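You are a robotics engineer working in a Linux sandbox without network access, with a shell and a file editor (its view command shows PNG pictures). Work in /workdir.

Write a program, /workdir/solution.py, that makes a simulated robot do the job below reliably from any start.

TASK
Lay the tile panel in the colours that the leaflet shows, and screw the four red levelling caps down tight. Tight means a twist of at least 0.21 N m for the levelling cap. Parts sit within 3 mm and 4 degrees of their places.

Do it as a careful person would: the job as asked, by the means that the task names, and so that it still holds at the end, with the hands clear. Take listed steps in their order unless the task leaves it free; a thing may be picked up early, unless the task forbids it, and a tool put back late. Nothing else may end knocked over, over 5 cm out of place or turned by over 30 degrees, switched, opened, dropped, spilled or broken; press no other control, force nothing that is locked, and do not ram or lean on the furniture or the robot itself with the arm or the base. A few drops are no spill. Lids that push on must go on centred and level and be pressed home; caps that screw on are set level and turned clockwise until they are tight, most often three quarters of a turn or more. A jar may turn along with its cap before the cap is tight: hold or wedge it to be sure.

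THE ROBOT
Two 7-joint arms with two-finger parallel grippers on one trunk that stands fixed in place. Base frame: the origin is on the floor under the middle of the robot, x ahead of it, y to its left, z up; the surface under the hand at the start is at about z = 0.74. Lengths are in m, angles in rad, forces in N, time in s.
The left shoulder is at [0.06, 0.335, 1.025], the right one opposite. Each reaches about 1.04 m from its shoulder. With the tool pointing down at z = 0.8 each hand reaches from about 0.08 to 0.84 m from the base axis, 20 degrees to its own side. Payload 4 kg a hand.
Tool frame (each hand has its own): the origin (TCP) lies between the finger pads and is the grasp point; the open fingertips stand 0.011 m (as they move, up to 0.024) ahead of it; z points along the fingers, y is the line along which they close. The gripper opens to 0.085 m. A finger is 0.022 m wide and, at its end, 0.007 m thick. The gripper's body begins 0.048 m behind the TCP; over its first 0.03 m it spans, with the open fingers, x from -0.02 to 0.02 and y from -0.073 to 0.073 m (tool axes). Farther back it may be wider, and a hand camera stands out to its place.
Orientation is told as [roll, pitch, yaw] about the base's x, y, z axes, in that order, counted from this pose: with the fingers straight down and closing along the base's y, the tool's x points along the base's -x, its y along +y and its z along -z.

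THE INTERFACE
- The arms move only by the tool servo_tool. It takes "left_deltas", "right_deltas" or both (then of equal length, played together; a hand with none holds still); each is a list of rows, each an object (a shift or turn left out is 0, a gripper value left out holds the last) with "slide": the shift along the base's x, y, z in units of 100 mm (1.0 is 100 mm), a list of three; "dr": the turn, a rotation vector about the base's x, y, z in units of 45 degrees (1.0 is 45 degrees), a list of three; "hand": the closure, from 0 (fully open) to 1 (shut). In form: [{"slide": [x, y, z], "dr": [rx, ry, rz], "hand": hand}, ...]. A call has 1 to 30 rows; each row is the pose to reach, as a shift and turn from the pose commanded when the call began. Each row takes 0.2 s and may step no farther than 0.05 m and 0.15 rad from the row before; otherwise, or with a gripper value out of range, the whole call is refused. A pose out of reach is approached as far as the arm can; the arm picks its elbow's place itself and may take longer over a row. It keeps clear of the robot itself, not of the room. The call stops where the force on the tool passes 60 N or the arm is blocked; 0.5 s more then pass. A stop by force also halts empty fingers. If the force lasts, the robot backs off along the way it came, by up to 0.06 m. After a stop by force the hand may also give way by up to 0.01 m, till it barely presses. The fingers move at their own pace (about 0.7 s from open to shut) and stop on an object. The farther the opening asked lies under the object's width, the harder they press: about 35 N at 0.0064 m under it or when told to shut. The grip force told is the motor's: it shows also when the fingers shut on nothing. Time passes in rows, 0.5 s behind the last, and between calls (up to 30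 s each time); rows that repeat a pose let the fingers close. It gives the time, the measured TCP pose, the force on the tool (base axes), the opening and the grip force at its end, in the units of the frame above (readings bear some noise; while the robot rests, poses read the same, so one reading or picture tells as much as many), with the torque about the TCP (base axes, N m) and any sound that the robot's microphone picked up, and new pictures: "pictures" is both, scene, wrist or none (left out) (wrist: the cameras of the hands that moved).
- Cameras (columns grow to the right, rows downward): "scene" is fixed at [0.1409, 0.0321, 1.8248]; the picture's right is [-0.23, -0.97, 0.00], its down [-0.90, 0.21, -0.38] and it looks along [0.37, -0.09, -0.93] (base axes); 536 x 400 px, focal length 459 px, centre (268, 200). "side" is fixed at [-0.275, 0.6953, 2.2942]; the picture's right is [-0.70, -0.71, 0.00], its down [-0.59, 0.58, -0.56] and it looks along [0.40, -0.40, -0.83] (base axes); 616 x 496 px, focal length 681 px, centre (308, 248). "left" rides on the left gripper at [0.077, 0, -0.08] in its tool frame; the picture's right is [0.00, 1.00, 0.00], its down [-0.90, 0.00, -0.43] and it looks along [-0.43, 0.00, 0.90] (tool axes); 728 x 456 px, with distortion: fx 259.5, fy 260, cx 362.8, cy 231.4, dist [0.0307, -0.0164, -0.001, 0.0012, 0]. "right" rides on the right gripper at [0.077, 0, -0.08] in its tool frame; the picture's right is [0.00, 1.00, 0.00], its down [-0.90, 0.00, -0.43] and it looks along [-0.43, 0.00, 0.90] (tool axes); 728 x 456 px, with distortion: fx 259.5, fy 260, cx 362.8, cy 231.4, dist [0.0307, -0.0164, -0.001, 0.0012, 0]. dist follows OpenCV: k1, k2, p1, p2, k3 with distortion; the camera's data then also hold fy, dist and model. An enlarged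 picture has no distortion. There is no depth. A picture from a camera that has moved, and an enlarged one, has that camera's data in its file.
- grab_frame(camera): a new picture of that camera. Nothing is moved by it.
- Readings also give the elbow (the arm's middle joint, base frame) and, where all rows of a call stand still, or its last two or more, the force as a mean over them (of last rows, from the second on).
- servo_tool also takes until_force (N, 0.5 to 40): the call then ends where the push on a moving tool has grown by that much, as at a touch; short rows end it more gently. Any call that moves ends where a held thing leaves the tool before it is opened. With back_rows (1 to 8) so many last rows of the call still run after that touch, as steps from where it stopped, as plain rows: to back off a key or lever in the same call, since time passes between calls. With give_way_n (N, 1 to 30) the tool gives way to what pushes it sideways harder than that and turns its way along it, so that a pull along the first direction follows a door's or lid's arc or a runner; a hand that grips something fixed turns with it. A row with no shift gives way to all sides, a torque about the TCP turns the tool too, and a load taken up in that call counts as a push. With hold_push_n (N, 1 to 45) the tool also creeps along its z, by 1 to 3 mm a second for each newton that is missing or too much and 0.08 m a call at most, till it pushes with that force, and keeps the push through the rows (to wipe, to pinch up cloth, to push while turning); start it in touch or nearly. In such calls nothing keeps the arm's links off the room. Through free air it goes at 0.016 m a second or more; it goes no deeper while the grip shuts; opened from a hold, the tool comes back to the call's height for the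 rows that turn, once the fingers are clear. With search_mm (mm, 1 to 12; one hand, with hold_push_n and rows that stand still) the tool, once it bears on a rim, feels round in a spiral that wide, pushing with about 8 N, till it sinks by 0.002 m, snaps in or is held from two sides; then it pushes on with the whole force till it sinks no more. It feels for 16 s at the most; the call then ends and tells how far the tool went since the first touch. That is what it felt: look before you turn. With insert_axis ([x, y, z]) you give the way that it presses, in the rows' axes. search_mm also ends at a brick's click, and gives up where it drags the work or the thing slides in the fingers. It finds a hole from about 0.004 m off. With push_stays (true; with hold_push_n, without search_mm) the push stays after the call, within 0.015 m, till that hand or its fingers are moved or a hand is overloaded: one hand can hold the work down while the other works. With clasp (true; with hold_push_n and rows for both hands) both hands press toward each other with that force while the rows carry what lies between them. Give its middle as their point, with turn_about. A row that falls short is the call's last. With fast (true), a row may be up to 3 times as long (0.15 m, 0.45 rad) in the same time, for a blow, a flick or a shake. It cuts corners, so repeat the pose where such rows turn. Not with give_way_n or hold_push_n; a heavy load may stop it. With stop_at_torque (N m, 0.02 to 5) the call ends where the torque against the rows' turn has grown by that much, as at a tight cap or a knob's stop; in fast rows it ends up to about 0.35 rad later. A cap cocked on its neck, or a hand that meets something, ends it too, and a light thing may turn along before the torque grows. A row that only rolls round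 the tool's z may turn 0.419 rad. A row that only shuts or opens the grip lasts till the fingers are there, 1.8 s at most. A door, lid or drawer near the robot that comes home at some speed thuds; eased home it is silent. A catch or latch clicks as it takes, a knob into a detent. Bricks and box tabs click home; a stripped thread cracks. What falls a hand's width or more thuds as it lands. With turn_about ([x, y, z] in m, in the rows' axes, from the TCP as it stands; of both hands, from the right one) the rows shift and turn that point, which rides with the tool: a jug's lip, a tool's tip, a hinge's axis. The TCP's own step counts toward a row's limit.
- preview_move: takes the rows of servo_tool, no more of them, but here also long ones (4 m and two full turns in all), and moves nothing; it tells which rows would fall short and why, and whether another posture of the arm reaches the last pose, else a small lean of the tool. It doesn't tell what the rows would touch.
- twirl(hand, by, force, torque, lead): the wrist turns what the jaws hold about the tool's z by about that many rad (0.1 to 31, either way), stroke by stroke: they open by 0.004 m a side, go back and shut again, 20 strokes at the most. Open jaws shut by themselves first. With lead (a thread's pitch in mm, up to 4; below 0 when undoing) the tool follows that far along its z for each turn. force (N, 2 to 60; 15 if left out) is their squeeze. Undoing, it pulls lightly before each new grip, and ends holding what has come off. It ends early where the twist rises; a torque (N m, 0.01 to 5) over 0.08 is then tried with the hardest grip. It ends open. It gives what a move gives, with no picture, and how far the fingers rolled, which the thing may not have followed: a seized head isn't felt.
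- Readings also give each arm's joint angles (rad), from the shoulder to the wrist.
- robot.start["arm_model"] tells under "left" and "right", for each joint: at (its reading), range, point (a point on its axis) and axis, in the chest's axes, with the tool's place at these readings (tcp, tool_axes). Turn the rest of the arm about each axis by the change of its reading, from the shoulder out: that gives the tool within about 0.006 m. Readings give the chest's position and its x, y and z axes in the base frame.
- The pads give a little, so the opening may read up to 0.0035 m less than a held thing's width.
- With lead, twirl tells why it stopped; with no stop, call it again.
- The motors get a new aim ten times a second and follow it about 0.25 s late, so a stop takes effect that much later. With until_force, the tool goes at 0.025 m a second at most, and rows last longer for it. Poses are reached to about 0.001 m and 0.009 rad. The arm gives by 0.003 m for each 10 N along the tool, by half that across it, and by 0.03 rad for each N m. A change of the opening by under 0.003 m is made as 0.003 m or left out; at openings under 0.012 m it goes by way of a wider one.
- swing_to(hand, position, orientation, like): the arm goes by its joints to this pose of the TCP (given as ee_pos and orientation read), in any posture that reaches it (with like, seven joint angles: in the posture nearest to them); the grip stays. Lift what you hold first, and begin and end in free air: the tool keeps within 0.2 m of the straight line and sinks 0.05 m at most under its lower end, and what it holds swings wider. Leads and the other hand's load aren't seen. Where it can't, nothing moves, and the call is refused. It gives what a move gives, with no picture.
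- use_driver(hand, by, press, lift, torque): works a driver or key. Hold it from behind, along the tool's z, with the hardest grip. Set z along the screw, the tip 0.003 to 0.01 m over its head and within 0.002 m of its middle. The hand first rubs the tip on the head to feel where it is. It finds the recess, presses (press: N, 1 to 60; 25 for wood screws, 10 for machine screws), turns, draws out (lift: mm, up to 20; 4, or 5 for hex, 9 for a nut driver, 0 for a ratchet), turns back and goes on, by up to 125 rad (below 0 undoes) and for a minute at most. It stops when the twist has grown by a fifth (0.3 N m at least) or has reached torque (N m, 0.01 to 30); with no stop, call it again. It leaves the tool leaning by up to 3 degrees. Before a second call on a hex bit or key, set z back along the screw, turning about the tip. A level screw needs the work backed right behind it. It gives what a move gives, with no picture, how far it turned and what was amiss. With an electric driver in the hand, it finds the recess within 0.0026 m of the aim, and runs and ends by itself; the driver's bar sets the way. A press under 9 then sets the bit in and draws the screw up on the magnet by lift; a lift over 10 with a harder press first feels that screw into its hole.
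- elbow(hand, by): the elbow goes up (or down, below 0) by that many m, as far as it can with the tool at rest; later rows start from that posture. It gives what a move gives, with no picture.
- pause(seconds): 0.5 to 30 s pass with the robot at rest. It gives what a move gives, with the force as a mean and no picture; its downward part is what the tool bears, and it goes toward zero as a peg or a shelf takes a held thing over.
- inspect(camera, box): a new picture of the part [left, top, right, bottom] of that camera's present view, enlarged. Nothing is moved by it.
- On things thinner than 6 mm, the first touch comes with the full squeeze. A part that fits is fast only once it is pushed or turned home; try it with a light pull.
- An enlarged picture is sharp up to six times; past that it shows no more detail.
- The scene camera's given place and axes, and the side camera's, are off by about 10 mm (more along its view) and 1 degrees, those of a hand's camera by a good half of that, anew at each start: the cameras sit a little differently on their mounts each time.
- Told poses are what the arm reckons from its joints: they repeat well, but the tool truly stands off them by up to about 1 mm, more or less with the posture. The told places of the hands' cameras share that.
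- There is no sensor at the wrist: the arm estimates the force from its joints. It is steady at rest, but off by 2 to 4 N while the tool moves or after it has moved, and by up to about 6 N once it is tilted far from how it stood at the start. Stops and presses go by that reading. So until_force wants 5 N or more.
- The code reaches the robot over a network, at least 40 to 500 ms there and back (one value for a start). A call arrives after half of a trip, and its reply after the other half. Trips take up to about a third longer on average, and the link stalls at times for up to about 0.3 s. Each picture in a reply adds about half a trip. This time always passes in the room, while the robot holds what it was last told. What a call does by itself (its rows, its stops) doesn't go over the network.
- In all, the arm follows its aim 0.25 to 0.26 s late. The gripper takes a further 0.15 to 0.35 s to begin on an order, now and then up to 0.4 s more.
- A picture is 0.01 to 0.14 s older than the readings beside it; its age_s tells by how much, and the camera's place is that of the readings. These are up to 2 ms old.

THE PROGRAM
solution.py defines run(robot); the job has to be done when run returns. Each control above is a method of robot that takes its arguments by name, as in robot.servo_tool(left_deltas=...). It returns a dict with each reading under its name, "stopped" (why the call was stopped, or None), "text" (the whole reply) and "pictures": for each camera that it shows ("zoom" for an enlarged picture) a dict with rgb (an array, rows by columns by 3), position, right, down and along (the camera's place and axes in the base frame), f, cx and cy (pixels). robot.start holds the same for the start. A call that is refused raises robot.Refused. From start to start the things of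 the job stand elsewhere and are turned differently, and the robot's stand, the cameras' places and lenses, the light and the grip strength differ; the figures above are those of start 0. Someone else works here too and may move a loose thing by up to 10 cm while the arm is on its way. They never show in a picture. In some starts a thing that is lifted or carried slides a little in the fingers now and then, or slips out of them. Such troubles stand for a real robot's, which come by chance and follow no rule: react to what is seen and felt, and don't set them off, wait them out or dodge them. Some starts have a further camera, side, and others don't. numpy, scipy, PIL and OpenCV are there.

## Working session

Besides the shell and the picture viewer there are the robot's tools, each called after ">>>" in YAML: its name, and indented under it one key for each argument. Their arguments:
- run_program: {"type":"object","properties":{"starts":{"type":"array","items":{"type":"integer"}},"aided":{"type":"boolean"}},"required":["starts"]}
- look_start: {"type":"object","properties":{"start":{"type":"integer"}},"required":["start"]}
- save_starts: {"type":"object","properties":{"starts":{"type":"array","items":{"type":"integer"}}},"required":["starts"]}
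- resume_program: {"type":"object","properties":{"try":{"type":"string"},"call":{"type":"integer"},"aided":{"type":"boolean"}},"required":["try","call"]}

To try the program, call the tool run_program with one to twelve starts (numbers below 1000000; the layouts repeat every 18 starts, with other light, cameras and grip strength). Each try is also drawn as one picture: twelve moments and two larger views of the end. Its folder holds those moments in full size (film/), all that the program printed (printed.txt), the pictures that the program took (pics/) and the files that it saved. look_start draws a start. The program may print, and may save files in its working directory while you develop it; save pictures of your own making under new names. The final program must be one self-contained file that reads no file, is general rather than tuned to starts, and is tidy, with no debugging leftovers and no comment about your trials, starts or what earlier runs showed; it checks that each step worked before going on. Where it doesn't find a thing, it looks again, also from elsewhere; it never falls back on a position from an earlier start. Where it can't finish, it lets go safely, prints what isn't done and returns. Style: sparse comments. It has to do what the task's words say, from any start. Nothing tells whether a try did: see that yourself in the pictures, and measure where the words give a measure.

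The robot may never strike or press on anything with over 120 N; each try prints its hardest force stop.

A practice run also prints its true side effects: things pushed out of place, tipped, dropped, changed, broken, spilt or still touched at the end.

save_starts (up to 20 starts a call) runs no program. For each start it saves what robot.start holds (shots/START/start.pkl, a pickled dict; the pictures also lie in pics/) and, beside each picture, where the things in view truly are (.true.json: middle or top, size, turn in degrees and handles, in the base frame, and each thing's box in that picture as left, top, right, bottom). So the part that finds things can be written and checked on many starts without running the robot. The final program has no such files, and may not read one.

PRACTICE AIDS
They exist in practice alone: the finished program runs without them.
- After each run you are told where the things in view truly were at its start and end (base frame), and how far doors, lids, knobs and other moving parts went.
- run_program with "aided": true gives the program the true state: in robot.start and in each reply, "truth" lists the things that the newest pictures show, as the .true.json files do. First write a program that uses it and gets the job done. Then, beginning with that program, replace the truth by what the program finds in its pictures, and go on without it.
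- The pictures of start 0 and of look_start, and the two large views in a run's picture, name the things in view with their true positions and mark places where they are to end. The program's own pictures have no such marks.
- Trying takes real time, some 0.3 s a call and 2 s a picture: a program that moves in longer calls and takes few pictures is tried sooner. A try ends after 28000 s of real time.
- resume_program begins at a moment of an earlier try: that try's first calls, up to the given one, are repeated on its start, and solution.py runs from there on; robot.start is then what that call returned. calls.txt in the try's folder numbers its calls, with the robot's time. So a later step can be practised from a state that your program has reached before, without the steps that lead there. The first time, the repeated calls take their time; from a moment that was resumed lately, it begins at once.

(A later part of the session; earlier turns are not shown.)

```bash
cd /workdir; mkdir -p dev; cat > dev/base0.py <<'E'
import numpy as np, pickle, time
from scipy.spatial.transform import Rotation as Rot
R0=np.diag([-1.,1.,-1.])
def rmat(o): return Rot.from_euler('xyz',o).as_matrix()@R0
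def pose(r,h): return np.array(r[h+'_ee_pos']),rmat(r[h+'_orientation'])
class B:
    def __init__(s,robot):
        s.r=robot; s.last=robot.start; s.n=0
    def go(s,h,p,o=None,hand=None,step=0.04,**kw):
        p0,Ra=pose(s.last,h)
        Rb=Ra if o is None else rmat(o)
        d=np.array(p)-p0; rv=Rot.from_matrix(Rb@Ra.T).as_rotvec()
        n=max(1,int(np.ceil(max(np.linalg.norm(d)/step,np.linalg.norm(rv)/0.14))))
        rows=[{'slide':list(map(float,d*(i+1)/n*10)),'dr':list(map(float,rv*(i+1)/n/(np.pi/4)))} for i in range(n)]
        if hand is not None:
            for x in rows: x['hand']=hand
        s.last=s.r.servo_tool(**{h+'_deltas':rows},**kw)
        return s.last
    def grip(s,h,v,n=1):
        s.last=s.r.servo_tool(**{h+'_deltas':[{'hand':v}]*n}); return s.last
    def snap(s,h,box=None,tag=''):
        r=s.r.grab_frame(camera=h) if box is None else s.r.inspect(camera=h,box=box)
        pic=r['pictures'][h if box is None else 'zoom']
        pickle.dump({'pic':pic,'cam':h,'box':box,'read':{k:v for k,v in s.last.items() if k not in('pictures',)},'truth':r.get('truth'),'keys':list(r),'text':r['text']},open(f'p{s.n:03d}_{h}{tag}.pkl','wb'))
        s.n+=1
        return pic
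    def show(s,h,t=''):
        r=s.last
        print(t,r['clock'],r[h+'_ee_pos'],r[h+'_orientation'],'F',r[h+'_force'],'T',r[h+'_torque'],'w',r[h+'_gripper_width'],r[h+'_grip_force'],r['stopped'],'q',r[h+'_joint angles'])
E
cat > dev/e1.py <<'E'
def run(robot):
    b=B(robot)
    print(robot.start.get('truth'))
    b.go('left',[0.45,0.40,1.0],[0,0,0])
    for h,sg in (('right',-1),('left',1)):
        for p,o in [([0.55,0.0,0.92],[0,0,0]),([0.56,0.013,0.95],[0,0.43,0]),([0.48,0.06,0.87],[0,0,0]),([0.48,-0.06,0.87],[0,0,0]),([0.58,-0.06,0.87],[0,0,0]),([0.58,0.07,0.87],[0,0,0]),
                    ([0.535,0.0,0.92],[0,0,sg*1.57]),([0.535,-0.06,0.86],[0,0,sg*1.57]),([0.535,0.08,0.86],[0,0,sg*1.57]),([0.52,0.0,0.92],[0,0,sg*3.0]),([0.535,0.0,0.92],[0,0,sg*1.5]),([0.50,0.0,0.83],[0,-0.6,0])]:
            b.go(h,p,o); b.show(h)
            b.snap(h,[130,0,600,300])
            b.snap(h,[270,100,460,220])
        b.go(h,[0.66,0.04,1.02],[0,-0.5,0]); b.snap(h); b.snap(h,[200,120,520,320])
        b.go(h,[0.45,sg*0.40,1.0],[0,0,0]); b.snap(h)
        for v in (0.0,0.25,0.5,0.75,1.0):
            b.grip(h,v); b.show(h,v); b.snap(h)
        b.grip(h,0)
    r=robot.preview_move(right_deltas=[{'slide':[3.5,3.5,-2.0]}]); print(r['text']); print(list(r))
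    r=robot.preview_move(right_deltas=[{'slide':[1,1,-2.0],'dr':[0,0,2]}]); print(r['text'])
    r=robot.preview_move(right_deltas=[{'slide':[1,1,-2.0],'dr':[0,0,-2]}]); print(r['text'])
E
cat dev/base0.py dev/e1.py > solution.py
```

```text
(no output)
```

>>> run_program:
  starts: [0]
  aided: true

```text
start 0: the program ran to its end; ended at 89 s after 108 calls; force stops 0; side effects: none; picture: runs/004_start0/film.png
truly, at the start (base frame, m): tile backer board middle [0.535, 0.013, 0.763], turned -89.0 degrees; green wall tile middle [0.514, 0.335, 0.755], turned -97.0 degrees; white wall tile middle [0.656, 0.317, 0.755], turned -97.0 degrees; white half tile middle [0.51, -0.398, 0.755], turned -85.0 degrees; yellow wall tile middle [0.429, -0.405, 0.755], turned 104.0 degrees; green half tile middle [0.479, -0.273, 0.755], turned 7.0 degrees; white wall tile middle [0.421, 0.418, 0.755], turned -144.0 degrees; green wall tile middle [0.585, 0.326, 0.755], turned -97.0 degrees; blue border tile middle [0.566, -0.345, 0.755], turned -85.0 degrees; blue border tile middle [0.613, -0.341, 0.755], turned -85.0 degrees; levelling cap middle [0.671, -0.252, 0.761], turned 24.0 degrees; levelling cap middle [0.666, -0.312, 0.761], turned -85.0 degrees; levelling cap middle [0.671, -0.36, 0.761], turned -85.0 degrees; levelling cap middle [0.675, -0.408, 0.761], turned -85.0 degrees; small tile board middle [0.549, -0.347, 0.744], turned -85.0 degrees; long tile board middle [0.549, 0.33, 0.744], turned -97.0 degrees
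truly, at the end (base frame, m): tile backer board middle [0.535, 0.013, 0.763], turned -89.0 degrees; green wall tile middle [0.514, 0.335, 0.755], turned -97.0 degrees; white wall tile middle [0.656, 0.317, 0.755], turned -97.0 degrees; white half tile middle [0.51, -0.398, 0.755], turned -85.0 degrees; yellow wall tile middle [0.429, -0.405, 0.755], turned 104.0 degrees; green half tile middle [0.479, -0.273, 0.755], turned 7.0 degrees; white wall tile middle [0.421, 0.418, 0.755], turned -144.0 degrees; green wall tile middle [0.585, 0.326, 0.755], turned -97.0 degrees; blue border tile middle [0.566, -0.345, 0.755], turned -85.0 degrees; blue border tile middle [0.613, -0.341, 0.755], turned -85.0 degrees; levelling cap middle [0.671, -0.252, 0.761], turned 24.0 degrees; levelling cap middle [0.666, -0.312, 0.761], turned -85.0 degrees; levelling cap middle [0.671, -0.36, 0.761], turned -85.0 degrees; levelling cap middle [0.675, -0.408, 0.761], turned -85.0 degrees; small tile board middle [0.549, -0.347, 0.744], turned -85.0 degrees; long tile board middle [0.549, 0.33, 0.744], turned -97.0 degrees
58.8 [0.5802, 0.0696, 0.8703] [-0.004, -0.002, -0.001] F [0.0, -0.8, 1.6] T [0.37, -0.03, -0.2] w 0.0851 0.1 None q [0.422, 0.796, -0.077, 1.239, 0.059, 1.105, 2.642]
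 62.0 [0.5355, 0.0004, 0.9198] [0.009, -0.002, 1.574] F [-1.0, -0.5, 1.3] T [0.08, -0.3, -0.04] w 0.0851 0.1 None q [0.764, 0.752, 0.326, 1.176, -0.236, 1.257, 1.122]
 63.5 [0.5353, -0.0608, 0.8601] [0.0, -0.002, 1.572] F [-0.3, 0.1, 1.4] T [0.17, -0.06, 0.08] w 0.0851 0.2 None q [0.824, 0.894, 0.302, 1.091, -0.25, 1.194, 1.033]
 65.1 [0.5341, 0.081, 0.8605] [-0.002, 0.005, 1.564] F [-0.6, -0.5, 1.6] T [0.07, -0.03, -0.05] w 0.0851 0.1 None q [0.658, 0.716, 0.307, 1.463, -0.243, 0.997, 1.286]
 68.2 [0.5207, -0.0004, 0.9194] [0.0, -0.002, 3.005] F [-1.0, -1.0, 2.0] T [0.26, -0.14, 0.14] w 0.0851 0.1 None q [0.955, 0.77, 0.667, 1.251, -0.468, 1.274, -0.157]
 71.3 [0.535, 0.0, 0.9207] [0.0, 0.004, 1.497] F [0.3, -1.0, 1.4] T [0.13, -0.12, 0.06] w 0.0851 0.1 None q [0.757, 0.742, 0.305, 1.19, -0.22, 1.239, 1.187]
 74.5 [0.4993, 0.0006, 0.8293] [0.007, -0.603, -0.004] F [-1.1, -1.3, -0.1] T [0.02, -0.24, 0.22] w 0.0851 0.2 None q [1.264, 0.723, 0.543, 1.944, 0.625, 0.202, 1.642]
0.0 80.9 [0.4502, 0.3995, 1.0005] [0.0, -0.005, 0.005] F [0.3, -1.2, 1.0] T [0.06, -0.04, 0.05] w 0.0851 0.0 None q [-0.752, 0.347, -0.77, 1.696, 0.257, 1.197, 3.056]
0.25 82.2 [0.4502, 0.3995, 1.0006] [0.0, -0.005, 0.005] F [0.2, -1.1, 0.6] T [0.03, -0.07, 0.06] w 0.0644 0.1 None q [-0.752, 0.347, -0.77, 1.696, 0.257, 1.197, 3.056]
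0.5 83.5 [0.4502, 0.3995, 1.0006] [0.0, -0.005, 0.005] F [0.4, -1.1, 0.7] T [0.04, -0.02, 0.06] w 0.0423 0.1 None q [-0.752, 0.347, -0.77, 1.696, 0.257, 1.197, 3.056]
0.75 85.1 [0.4502, 0.3995, 1.0006] [0.0, -0.005, 0.005] F [0.3, -1.1, 0.7] T [0.04, -0.05, 0.04] w 0.0213 0.1 None q [-0.752, 0.347, -0.77, 1.696, 0.257, 1.197, 3.056]
1.0 86.4 [0.4502, 0.3995, 1.0006] [0.0, -0.005, 0.005] F [0.2, -1.2, 0.7] T [0.06, -0.06, 0.06] w 0.0 25.6 None q [-0.752, 0.347, -0.77, 1.696, 0.257, 1.197, 3.056]
right hand would fall short: row 1 (row 1: joint 4 at its end (1 is at the shoulder); short by 0.074 m and 0.0 rad; no clear posture reaches the last pose from here; it does with the tool turned by [0.367, -0.367, 0.0] rad about the base axes)
['stopped', 'text', 'right hand would fall short', 'truth', 'pictures']
right hand would fall short: row 1 (row 1: joint 6, 7 at its end (1 is at the shoulder); short by 0.083 m and 0.541 rad; another posture of the arm reaches the last pose)
every row is in reach
```

```bash
cd /workdir; ls runs/004_start0 | tr '\n' ' '; cut -c1-330 runs/004_start0/printed.txt | head -22; python3 - <<'E'
import pickle,glob
from PIL import Image
fs=sorted(glob.glob('runs/004_start0/**/p0*.pkl',recursive=True))
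ims=[Image.fromarray(pickle.load(open(f,'rb'))['pic']['rgb']) for f in fs]
M=Image.new('RGB',(4*485,8*304))
for i,im in enumerate(ims[:32]): M.paste(im.resize((485,304)),((i%4)*485,(i//4)*304))
M.crop((0,0,1940,1216)).save('v/a.png');M.crop((0,1216,1940,2432)).save('v/b.png')
d=pickle.load(open(fs[0],'rb')); print(d['keys'],d['text'],d['truth'][:2])
E
```

```text
calls.txt film film.png p000_right.pkl p001_right.pkl p002_right.pkl p003_right.pkl p004_right.pkl p005_right.pkl p006_right.pkl p007_right.pkl p008_right.pkl p009_right.pkl p010_right.pkl p011_right.pkl p012_right.pkl p013_right.pkl p014_right.pkl p015_right.pkl p016_right.pkl p017_right.pkl p018_right.pkl p019_right.pkl p020_right.pkl p021_right.pkl p022_right.pkl p023_right.pkl p024_right.pkl p025_right.pkl p026_right.pkl p027_right.pkl p028_right.pkl p029_right.pkl p030_right.pkl p031_right.pkl p032_left.pkl p033_left.pkl p034_left.pkl p035_left.pkl p036_left.pkl p037_left.pkl p038_left.pkl p039_left.pkl p040_left.pkl p041_left.pkl p042_left.pkl p043_left.pkl p044_left.pkl p045_left.pkl p046_left.pkl p047_left.pkl p048_left.pkl p049_left.pkl p050_left.pkl p051_left.pkl p052_left.pkl p053_left.pkl p054_left.pkl p055_left.pkl p056_left.pkl p057_left.pkl p058_left.pkl p059_left.pkl p060_left.pkl p061_left.pkl p062_left.pkl p063_left.pkl pics printed.txt solution.py [{'name': 'tile backer board', 'centre': [0.535, 0.013, 0.763], 'size': [0.324, 0.216, 0.047], 'yaw': -89.0, 'tilt': 0, 'foot_top_z': [0.74, 0.787]}, {'name': 'green wall tile', 'centre': [0.514, 0.335, 0.755], 'size': [0.14, 0.045, 0.012], 'yaw': -97.0, 'tilt': 0, 'foot_top_z': [0.749, 0.761]}, {'name': 'white wall tile', 'cent
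 5.3 [0.5499, -0.0006, 0.921] [0.0, 0.0, -0.002] F [0.0, 0.0, -1.0] T [0.0, -0.25, -0.05] w 0.0851 0.0 None q [0.185, 0.972, -1.023, 1.1, 0.791, 1.442, 2.084]
 8.0 [0.5591, 0.012, 0.9454] [0.0, 0.368, 0.002] F [-0.5, 0.2, 0.2] T [-0.13, -0.05, -0.01] w 0.0851 0.0 None q [0.445, 1.23, -0.827, 0.213, 0.552, 2.059, 2.461]
 10.2 [0.4792, 0.0594, 0.8698] [0.004, 0.002, 0.004] F [-1.1, -0.6, 0.2] T [0.07, -0.15, -0.09] w 0.0851 0.0 None q [0.365, 0.92, -0.805, 1.264, 0.654, 1.218, 1.96]
 11.7 [0.4804, -0.0606, 0.8703] [0.0, -0.002, -0.001] F [0.1, 0.3, 0.9] T [-0.19, 0.0, -0.11] w 0.0851 0.0 None q [0.079, 0.803, -0.866, 1.56, 0.665, 1.093, 2.032]
 13.1 [0.5806, -0.0592, 0.8697] [-0.003, 0.005, -0.003] F [-1.2, 0.3, 0.3] T [-0.05, -0.25, 0.05] w 0.0851 0.1 None q [0.113, 0.96, -0.826, 1.185, 0.681, 1.271, 2.231]
 14.8 [0.5792, 0.0698, 0.8692] [0.0, -0.005, 0.003] F [0.2, -1.3, 1.3] T [0.09, -0.06, 0.02] w 0.0851 0.0 None q [0.412, 1.091, -0.775, 0.826, 0.682, 1.414, 2.185]
 18.0 [0.5351, 0.0003, 0.9213] [0.003, -0.001, -1.578] F [0.0, 0.9, 0.6] T [-0.1, -0.04, 0.06] w 0.0851 0.1 None q [0.358, 0.798, -0.522, 1.166, 0.387, 1.271, 0.703]
 19.4 [0.5351, -0.06, 0.8592] [-0.005, 0.0, -1.566] F [-0.6, -0.3, 1.0] T [0.05, -0.23, -0.03] w 0.0851 0.0 None q [0.236, 0.803, -0.513, 1.384, 0.412, 1.066, 0.757]
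 21.1 [0.5357, 0.0797, 0.86] [0.0, -0.005, -1.565] F [-0.7, -0.4, -0.1] T [0.07, -0.26, 0.02] w 0.0851 0.0 None q [0.52, 0.97, -0.473, 1.0, 0.41, 1.257, 0.639]
 24.1 [0.5188, 0.0005, 0.92] [0.002, 0.009, -3.007] F [0.4, 0.3, -0.2] T [-0.03, 0.05, 0.05] w 0.0851 0.1 None q [0.529, 0.712, -0.183, 1.244, 0.134, 1.189, -0.583]
 27.2 [0.5357, -0.0007, 0.9201] [0.003, -0.002, -1.492] F [0.2, 0.8, 0.8] T [-0.08, -0.14, 0.12] w 0.0851 0.0 None q [0.353, 0.799, -0.531, 1.168, 0.393, 1.269, 0.787]
 30.7 [0.4995, 0.0007, 0.8304] [0.004, -0.602, -0.007] F [0.0, 0.9, 3.0] T [-0.14, 0.12, -0.2] w 0.0851 0.0 None q [0.63, 0.714, -0.387, 1.918, 1.468, 0.703, 0.99]
0.0 38.0 [0.4502, -0.3998, 1.0] [-0.004, -0.005, 0.0] F [0.5, -1.9, 0.5] T [0.21, 0.05, -0.07] w 0.0851 0.0 None q [-0.913, 0.436, -1.049, 1.695, 0.401, 1.239, 2.913]
0.25 39.3 [0.4502, -0.3998, 1.0] [-0.004, -0.005, 0.0] F [0.5, -1.9, 0.6] T [0.23, 0.05, -0.07] w 0.0644 0.1 None q [-0.913, 0.436, -1.049, 1.695, 0.401, 1.239, 2.913]
0.5 41.0 [0.4502, -0.3998, 1.0] [-0.004, -0.005, 0.0] F [0.5, -1.8, 0.5] T [0.22, 0.05, -0.07] w 0.0423 0.0 None q [-0.913, 0.436, -1.049, 1.695, 0.401, 1.239, 2.913]
0.75 42.6 [0.4502, -0.3998, 1.0] [-0.004, -0.005, 0.0] F [0.5, -1.8, 0.6] T [0.23, 0.06, -0.06] w 0.0213 0.0 None q [-0.913, 0.436, -1.049, 1.695, 0.401, 1.239, 2.913]
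1.0 44.0 [0.4502, -0.3998, 1.0] [-0.004, -0.005, 0.0] F [0.5, -1.8, 0.5] T [0.24, 0.06, -0.08] w 0.0 27.0 None q [-0.913, 0.436, -1.049, 1.695, 0.401, 1.239, 2.913]
 49.4 [0.55, -0.0002, 0.9191] [0.003, 0.002, 0.0] F [-0.2, 0.3, 1.0] T [0.18, -0.02, -0.1] w 0.0851 0.0 None q [0.311, 0.859, -0.637, 1.1, 0.483, 1.326, 2.253]
 52.0 [0.5602, 0.0145, 0.9512] [-0.01, 0.407, 0.005] F [-0.8, -0.4, 1.5] T [0.05, -0.2, -0.09] w 0.0851 0.1 None q [0.445, 1.157, -0.134, 0.29, -0.098, 2.047, 2.583]
 54.2 [0.4797, 0.0589, 0.8699] [0.013, 0.017, -0.002] F [-0.2, -0.9, 1.4] T [0.11, -0.11, -0.13] w 0.0851 0.1 None q [0.529, 0.642, -0.068, 1.552, 0.051, 0.972, 2.531]
 55.7 [0.4802, -0.06, 0.8686] [0.005, 0.005, -0.005] F [-0.3, -0.2, 1.0] T [0.0, -0.2, -0.03] w 0.0851 0.0 None q [0.716, 0.785, -0.058, 1.265, 0.045, 1.101, 2.37]
['stopped', 'text', '1.53 times; it has an f, cx and cy of its own', 'truth', 'pictures'] 1.53 times; it has an f, cx and cy of its own [{'name': 'tile backer board', 'centre': [0.535, 0.013, 0.763], 'size': [0.324, 0.216, 0.047], 'yaw': -89.0, 'tilt': 0, 'foot_top_z': [0.74, 0.787]}, {'name': 'green wall tile', 'centre': [0.514, 0.335, 0.755], 'size': [0.14, 0.045, 0.012], 'yaw': -97.0, 'tilt': 0, 'foot_top_z': [0.749, 0.761]}]
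```

View /workdir/v/a.png

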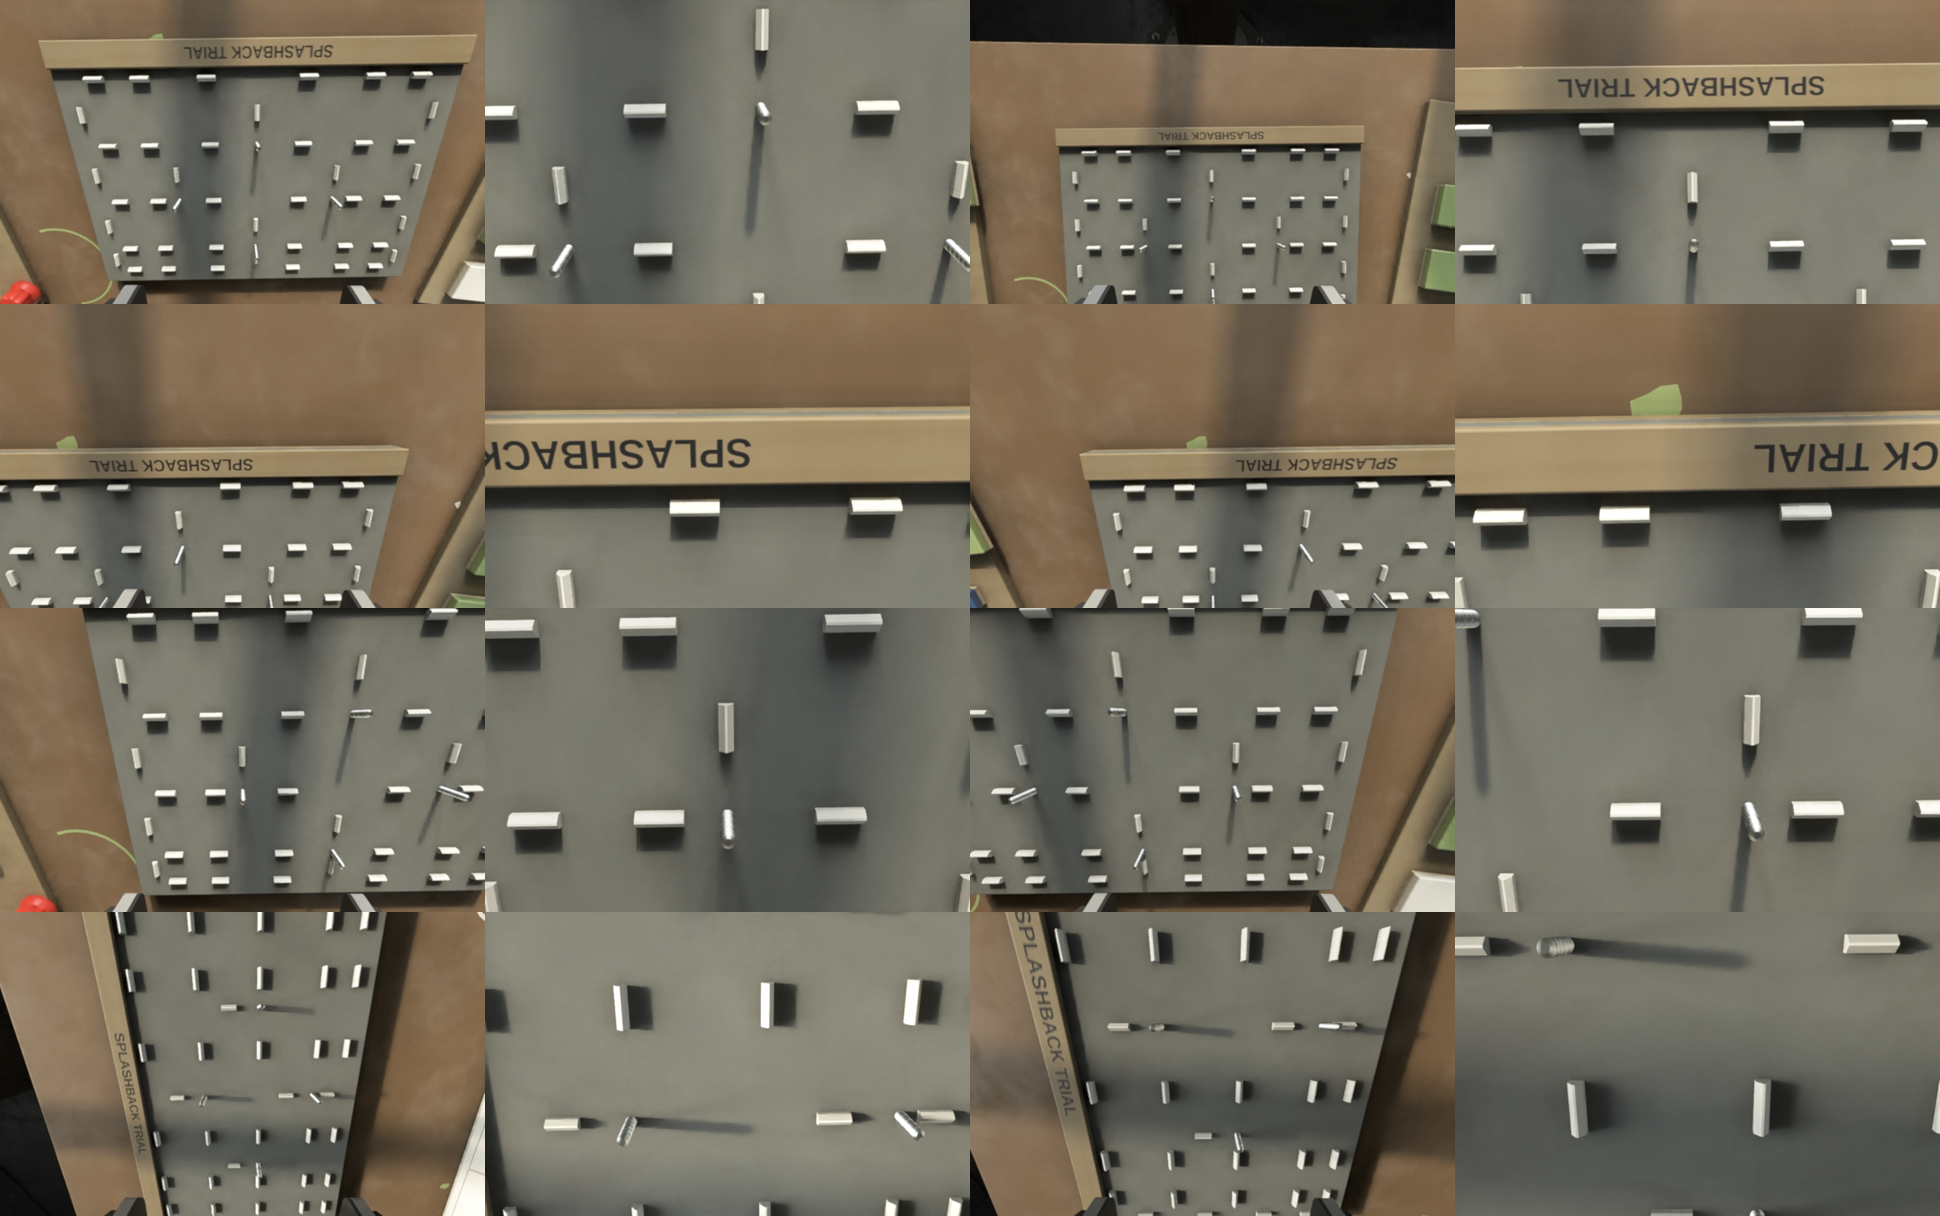

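View /workdir/v/b.png

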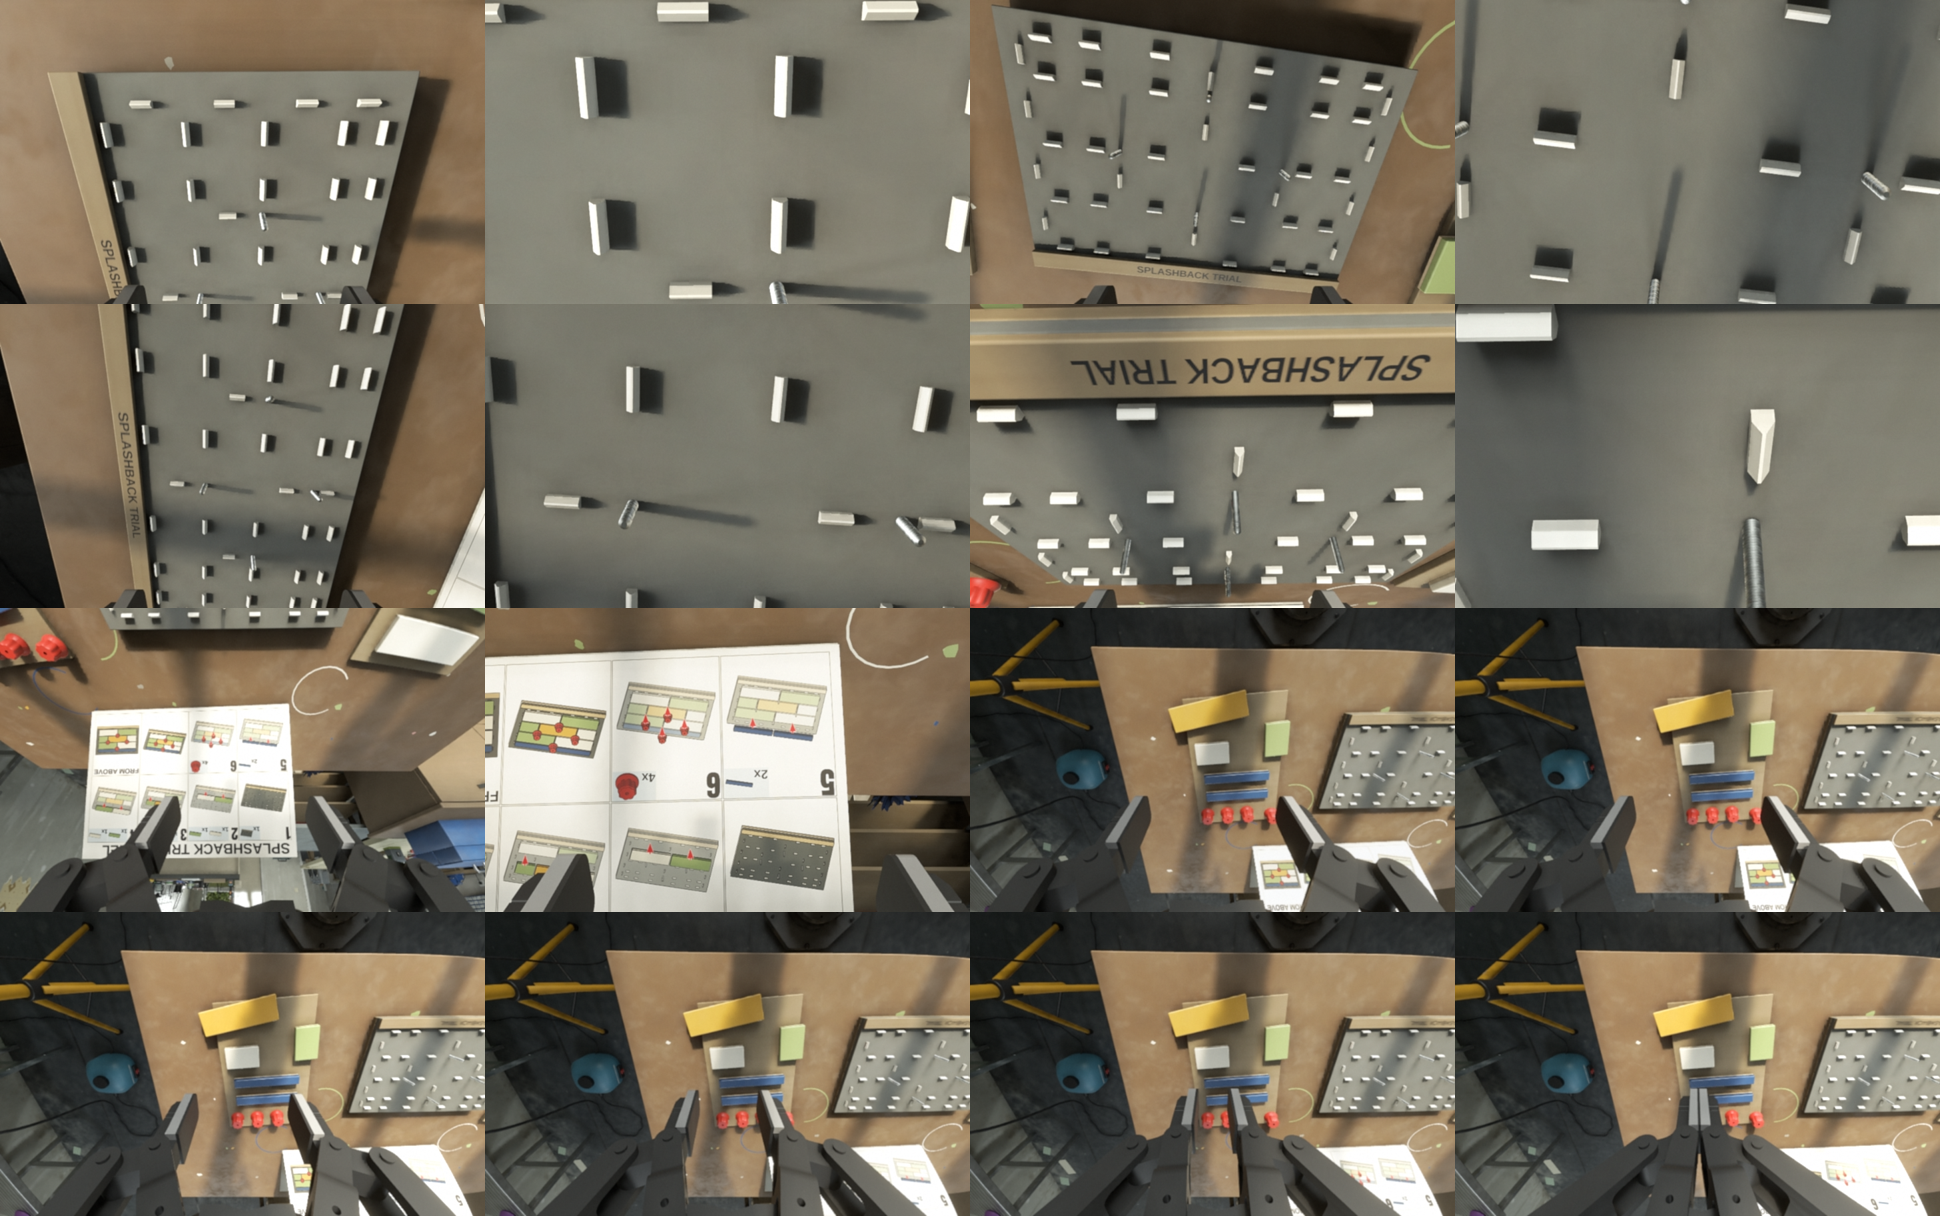

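```bash
cd /workdir; cat > dev/ba0.py <<'E'
import pickle,glob,numpy as np,cv2
from scipy.spatial.transform import Rotation as Rot
from scipy.optimize import least_squares
fs=sorted(glob.glob('runs/004_start0/p0*.pkl'))
D=[pickle.load(open(f,'rb')) for f in fs]
def camR(p): return np.array([p['right'],p['down'],p['along']]).T
def back(p,uv,z):
    d=np.c_[(uv[:,0]-p['cx'])/p['f'],(uv[:,1]-p['cy'])/p['f'],np.ones(len(uv))]@camR(p).T
    return p['position']+d*((z-p['position'][2])/d[:,2])[:,None]
def ortho(p,z,x0,x1,y0,y1,res):
    xs=np.arange(x1,x0,-res);ys=np.arange(y1,y0,-res)
    X,Y=np.meshgrid(xs,ys,indexing='ij')
    P=np.stack([X,Y,np.full_like(X,z)],-1)
    c=(P-p['position'])@camR(p)
    u=c[...,0]/c[...,2]*p['f']+p['cx'];v=c[...,1]/c[...,2]*p['f']+p['cy']
    return cv2.remap(p['rgb'],u.astype('f4'),v.astype('f4'),cv2.INTER_LINEAR)
if __name__=='__main__':
    from PIL import Image
    ims=[ortho(D[i]['pic'],0.76,0.41,0.66,-0.17,0.19,0.0004) for i in (0,18,32,50)]
    Image.fromarray(np.vstack([np.hstack(ims[:2]),np.hstack(ims[2:])])).save('v/a.png')
    for i in (0,1,2,3): print({k:v for k,v in D[i]['pic'].items() if k!='rgb'},D[i]['box'],D[i]['read']['right_ee_pos'],D[i]['read']['right_orientation'])
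E
python3 dev/ba0.py
```

```text
{'position': array([ 4.7220e-01, -8.0000e-04,  1.0009e+00]), 'right': array([0.001 , 1.    , 0.0013]), 'down': array([ 0.9027, -0.0014,  0.4303]), 'along': array([ 4.303e-01,  7.000e-04, -9.027e-01]), 'f': 395.9, 'cx': 362.0, 'cy': 349.1, 'age_s': 0.074} [130, 0, 600, 300] [0.5499, -0.0006, 0.921] [0.0, 0.0, -0.002]
{'position': array([ 4.7220e-01, -7.0000e-04,  1.0008e+00]), 'right': array([8.0e-04, 1.0e+00, 1.1e-03]), 'down': array([ 0.9027, -0.0012,  0.4302]), 'along': array([ 4.302e-01,  7.000e-04, -9.027e-01]), 'f': 990.8, 'cx': 356.0, 'cy': 496.5, 'age_s': 0.071} [270, 100, 460, 220] [0.5499, -0.0006, 0.921] [0.0, 0.0, -0.002]
{'position': array([0.5152, 0.0117, 1.0477]), 'right': array([-1.5e-03,  1.0e+00,  5.0e-04]), 'down': array([0.997 , 0.0015, 0.0762]), 'along': array([ 7.620e-02,  6.000e-04, -9.971e-01]), 'f': 395.9, 'cx': 362.0, 'cy': 349.1, 'age_s': 0.069} [130, 0, 600, 300] [0.5591, 0.012, 0.9454] [0.0, 0.368, 0.002]
{'position': array([0.5153, 0.0117, 1.0477]), 'right': array([-1.4e-03,  1.0e+00,  5.0e-04]), 'down': array([0.9971, 0.0014, 0.0761]), 'along': array([ 7.610e-02,  6.000e-04, -9.971e-01]), 'f': 990.8, 'cx': 356.0, 'cy': 496.5, 'age_s': 0.09} [270, 100, 460, 220] [0.5591, 0.012, 0.9454] [0.0, 0.368, 0.002]
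```

View /workdir/v/a.png

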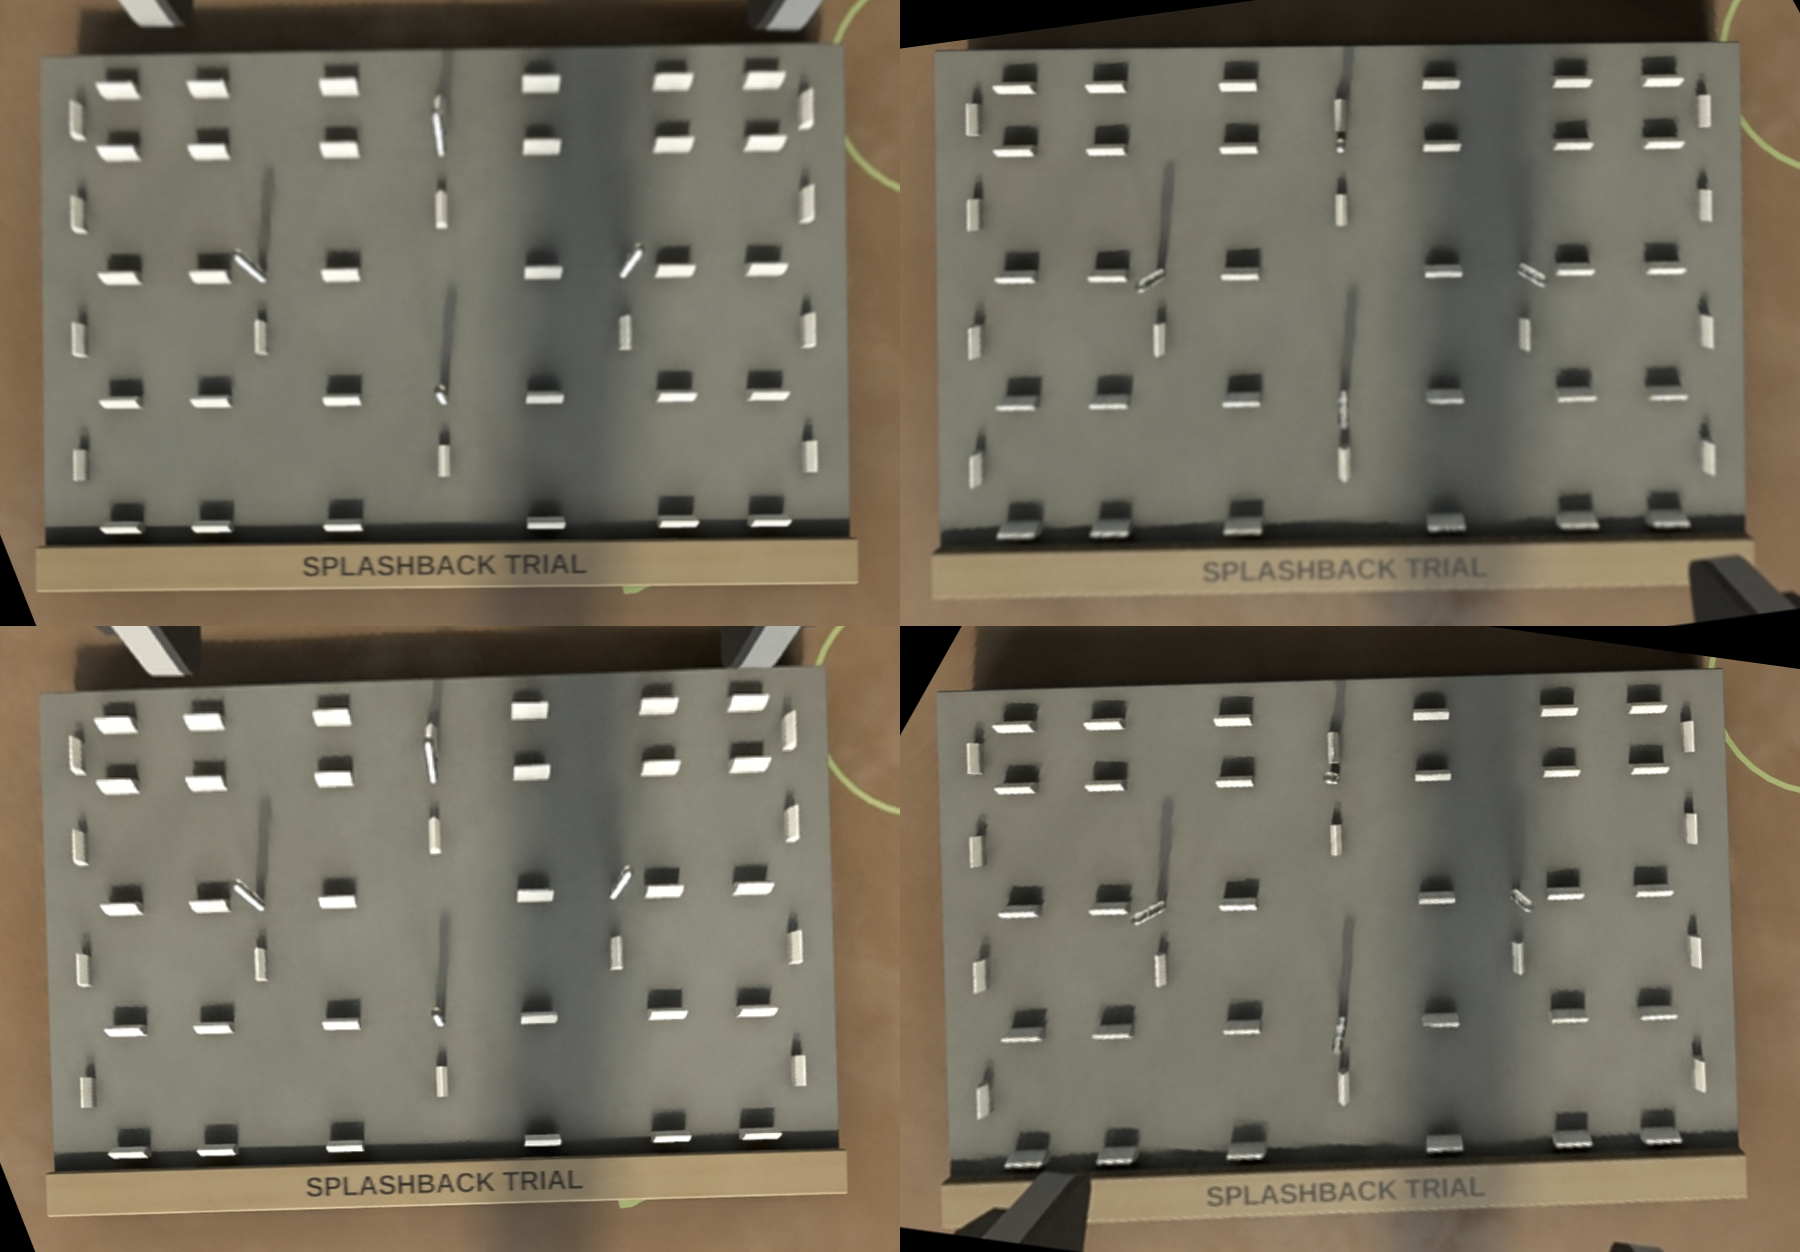

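```bash
cd /workdir; python3 - <<'E'
import pickle,glob,numpy as np
from PIL import Image
fs=sorted(glob.glob('runs/004_start0/p0*.pkl'))
D=[pickle.load(open(f,'rb'))['pic']['rgb'] for f in fs]
def cr(i,b,s): 
    im=Image.fromarray(D[i]).crop(b); return im.resize((im.width*s,im.height*s),Image.BICUBIC)
M=Image.new('RGB',(1700,1100))
M.paste(cr(23,(400,130,530,456),3),(0,0))
M.paste(cr(23,(0,0,200,100),3),(400,0))
M.paste(cr(23,(90,300,240,400),3),(400,320))
M.paste(cr(15,(0,0,250,120),3),(400,650))
M.paste(cr(17,(120,70,260,200),4),(1150,0))
M.paste(cr(17,(250,380,500,456),2),(1150,550))
M.save('v/a.png')
E
```

```text
(no output)
```

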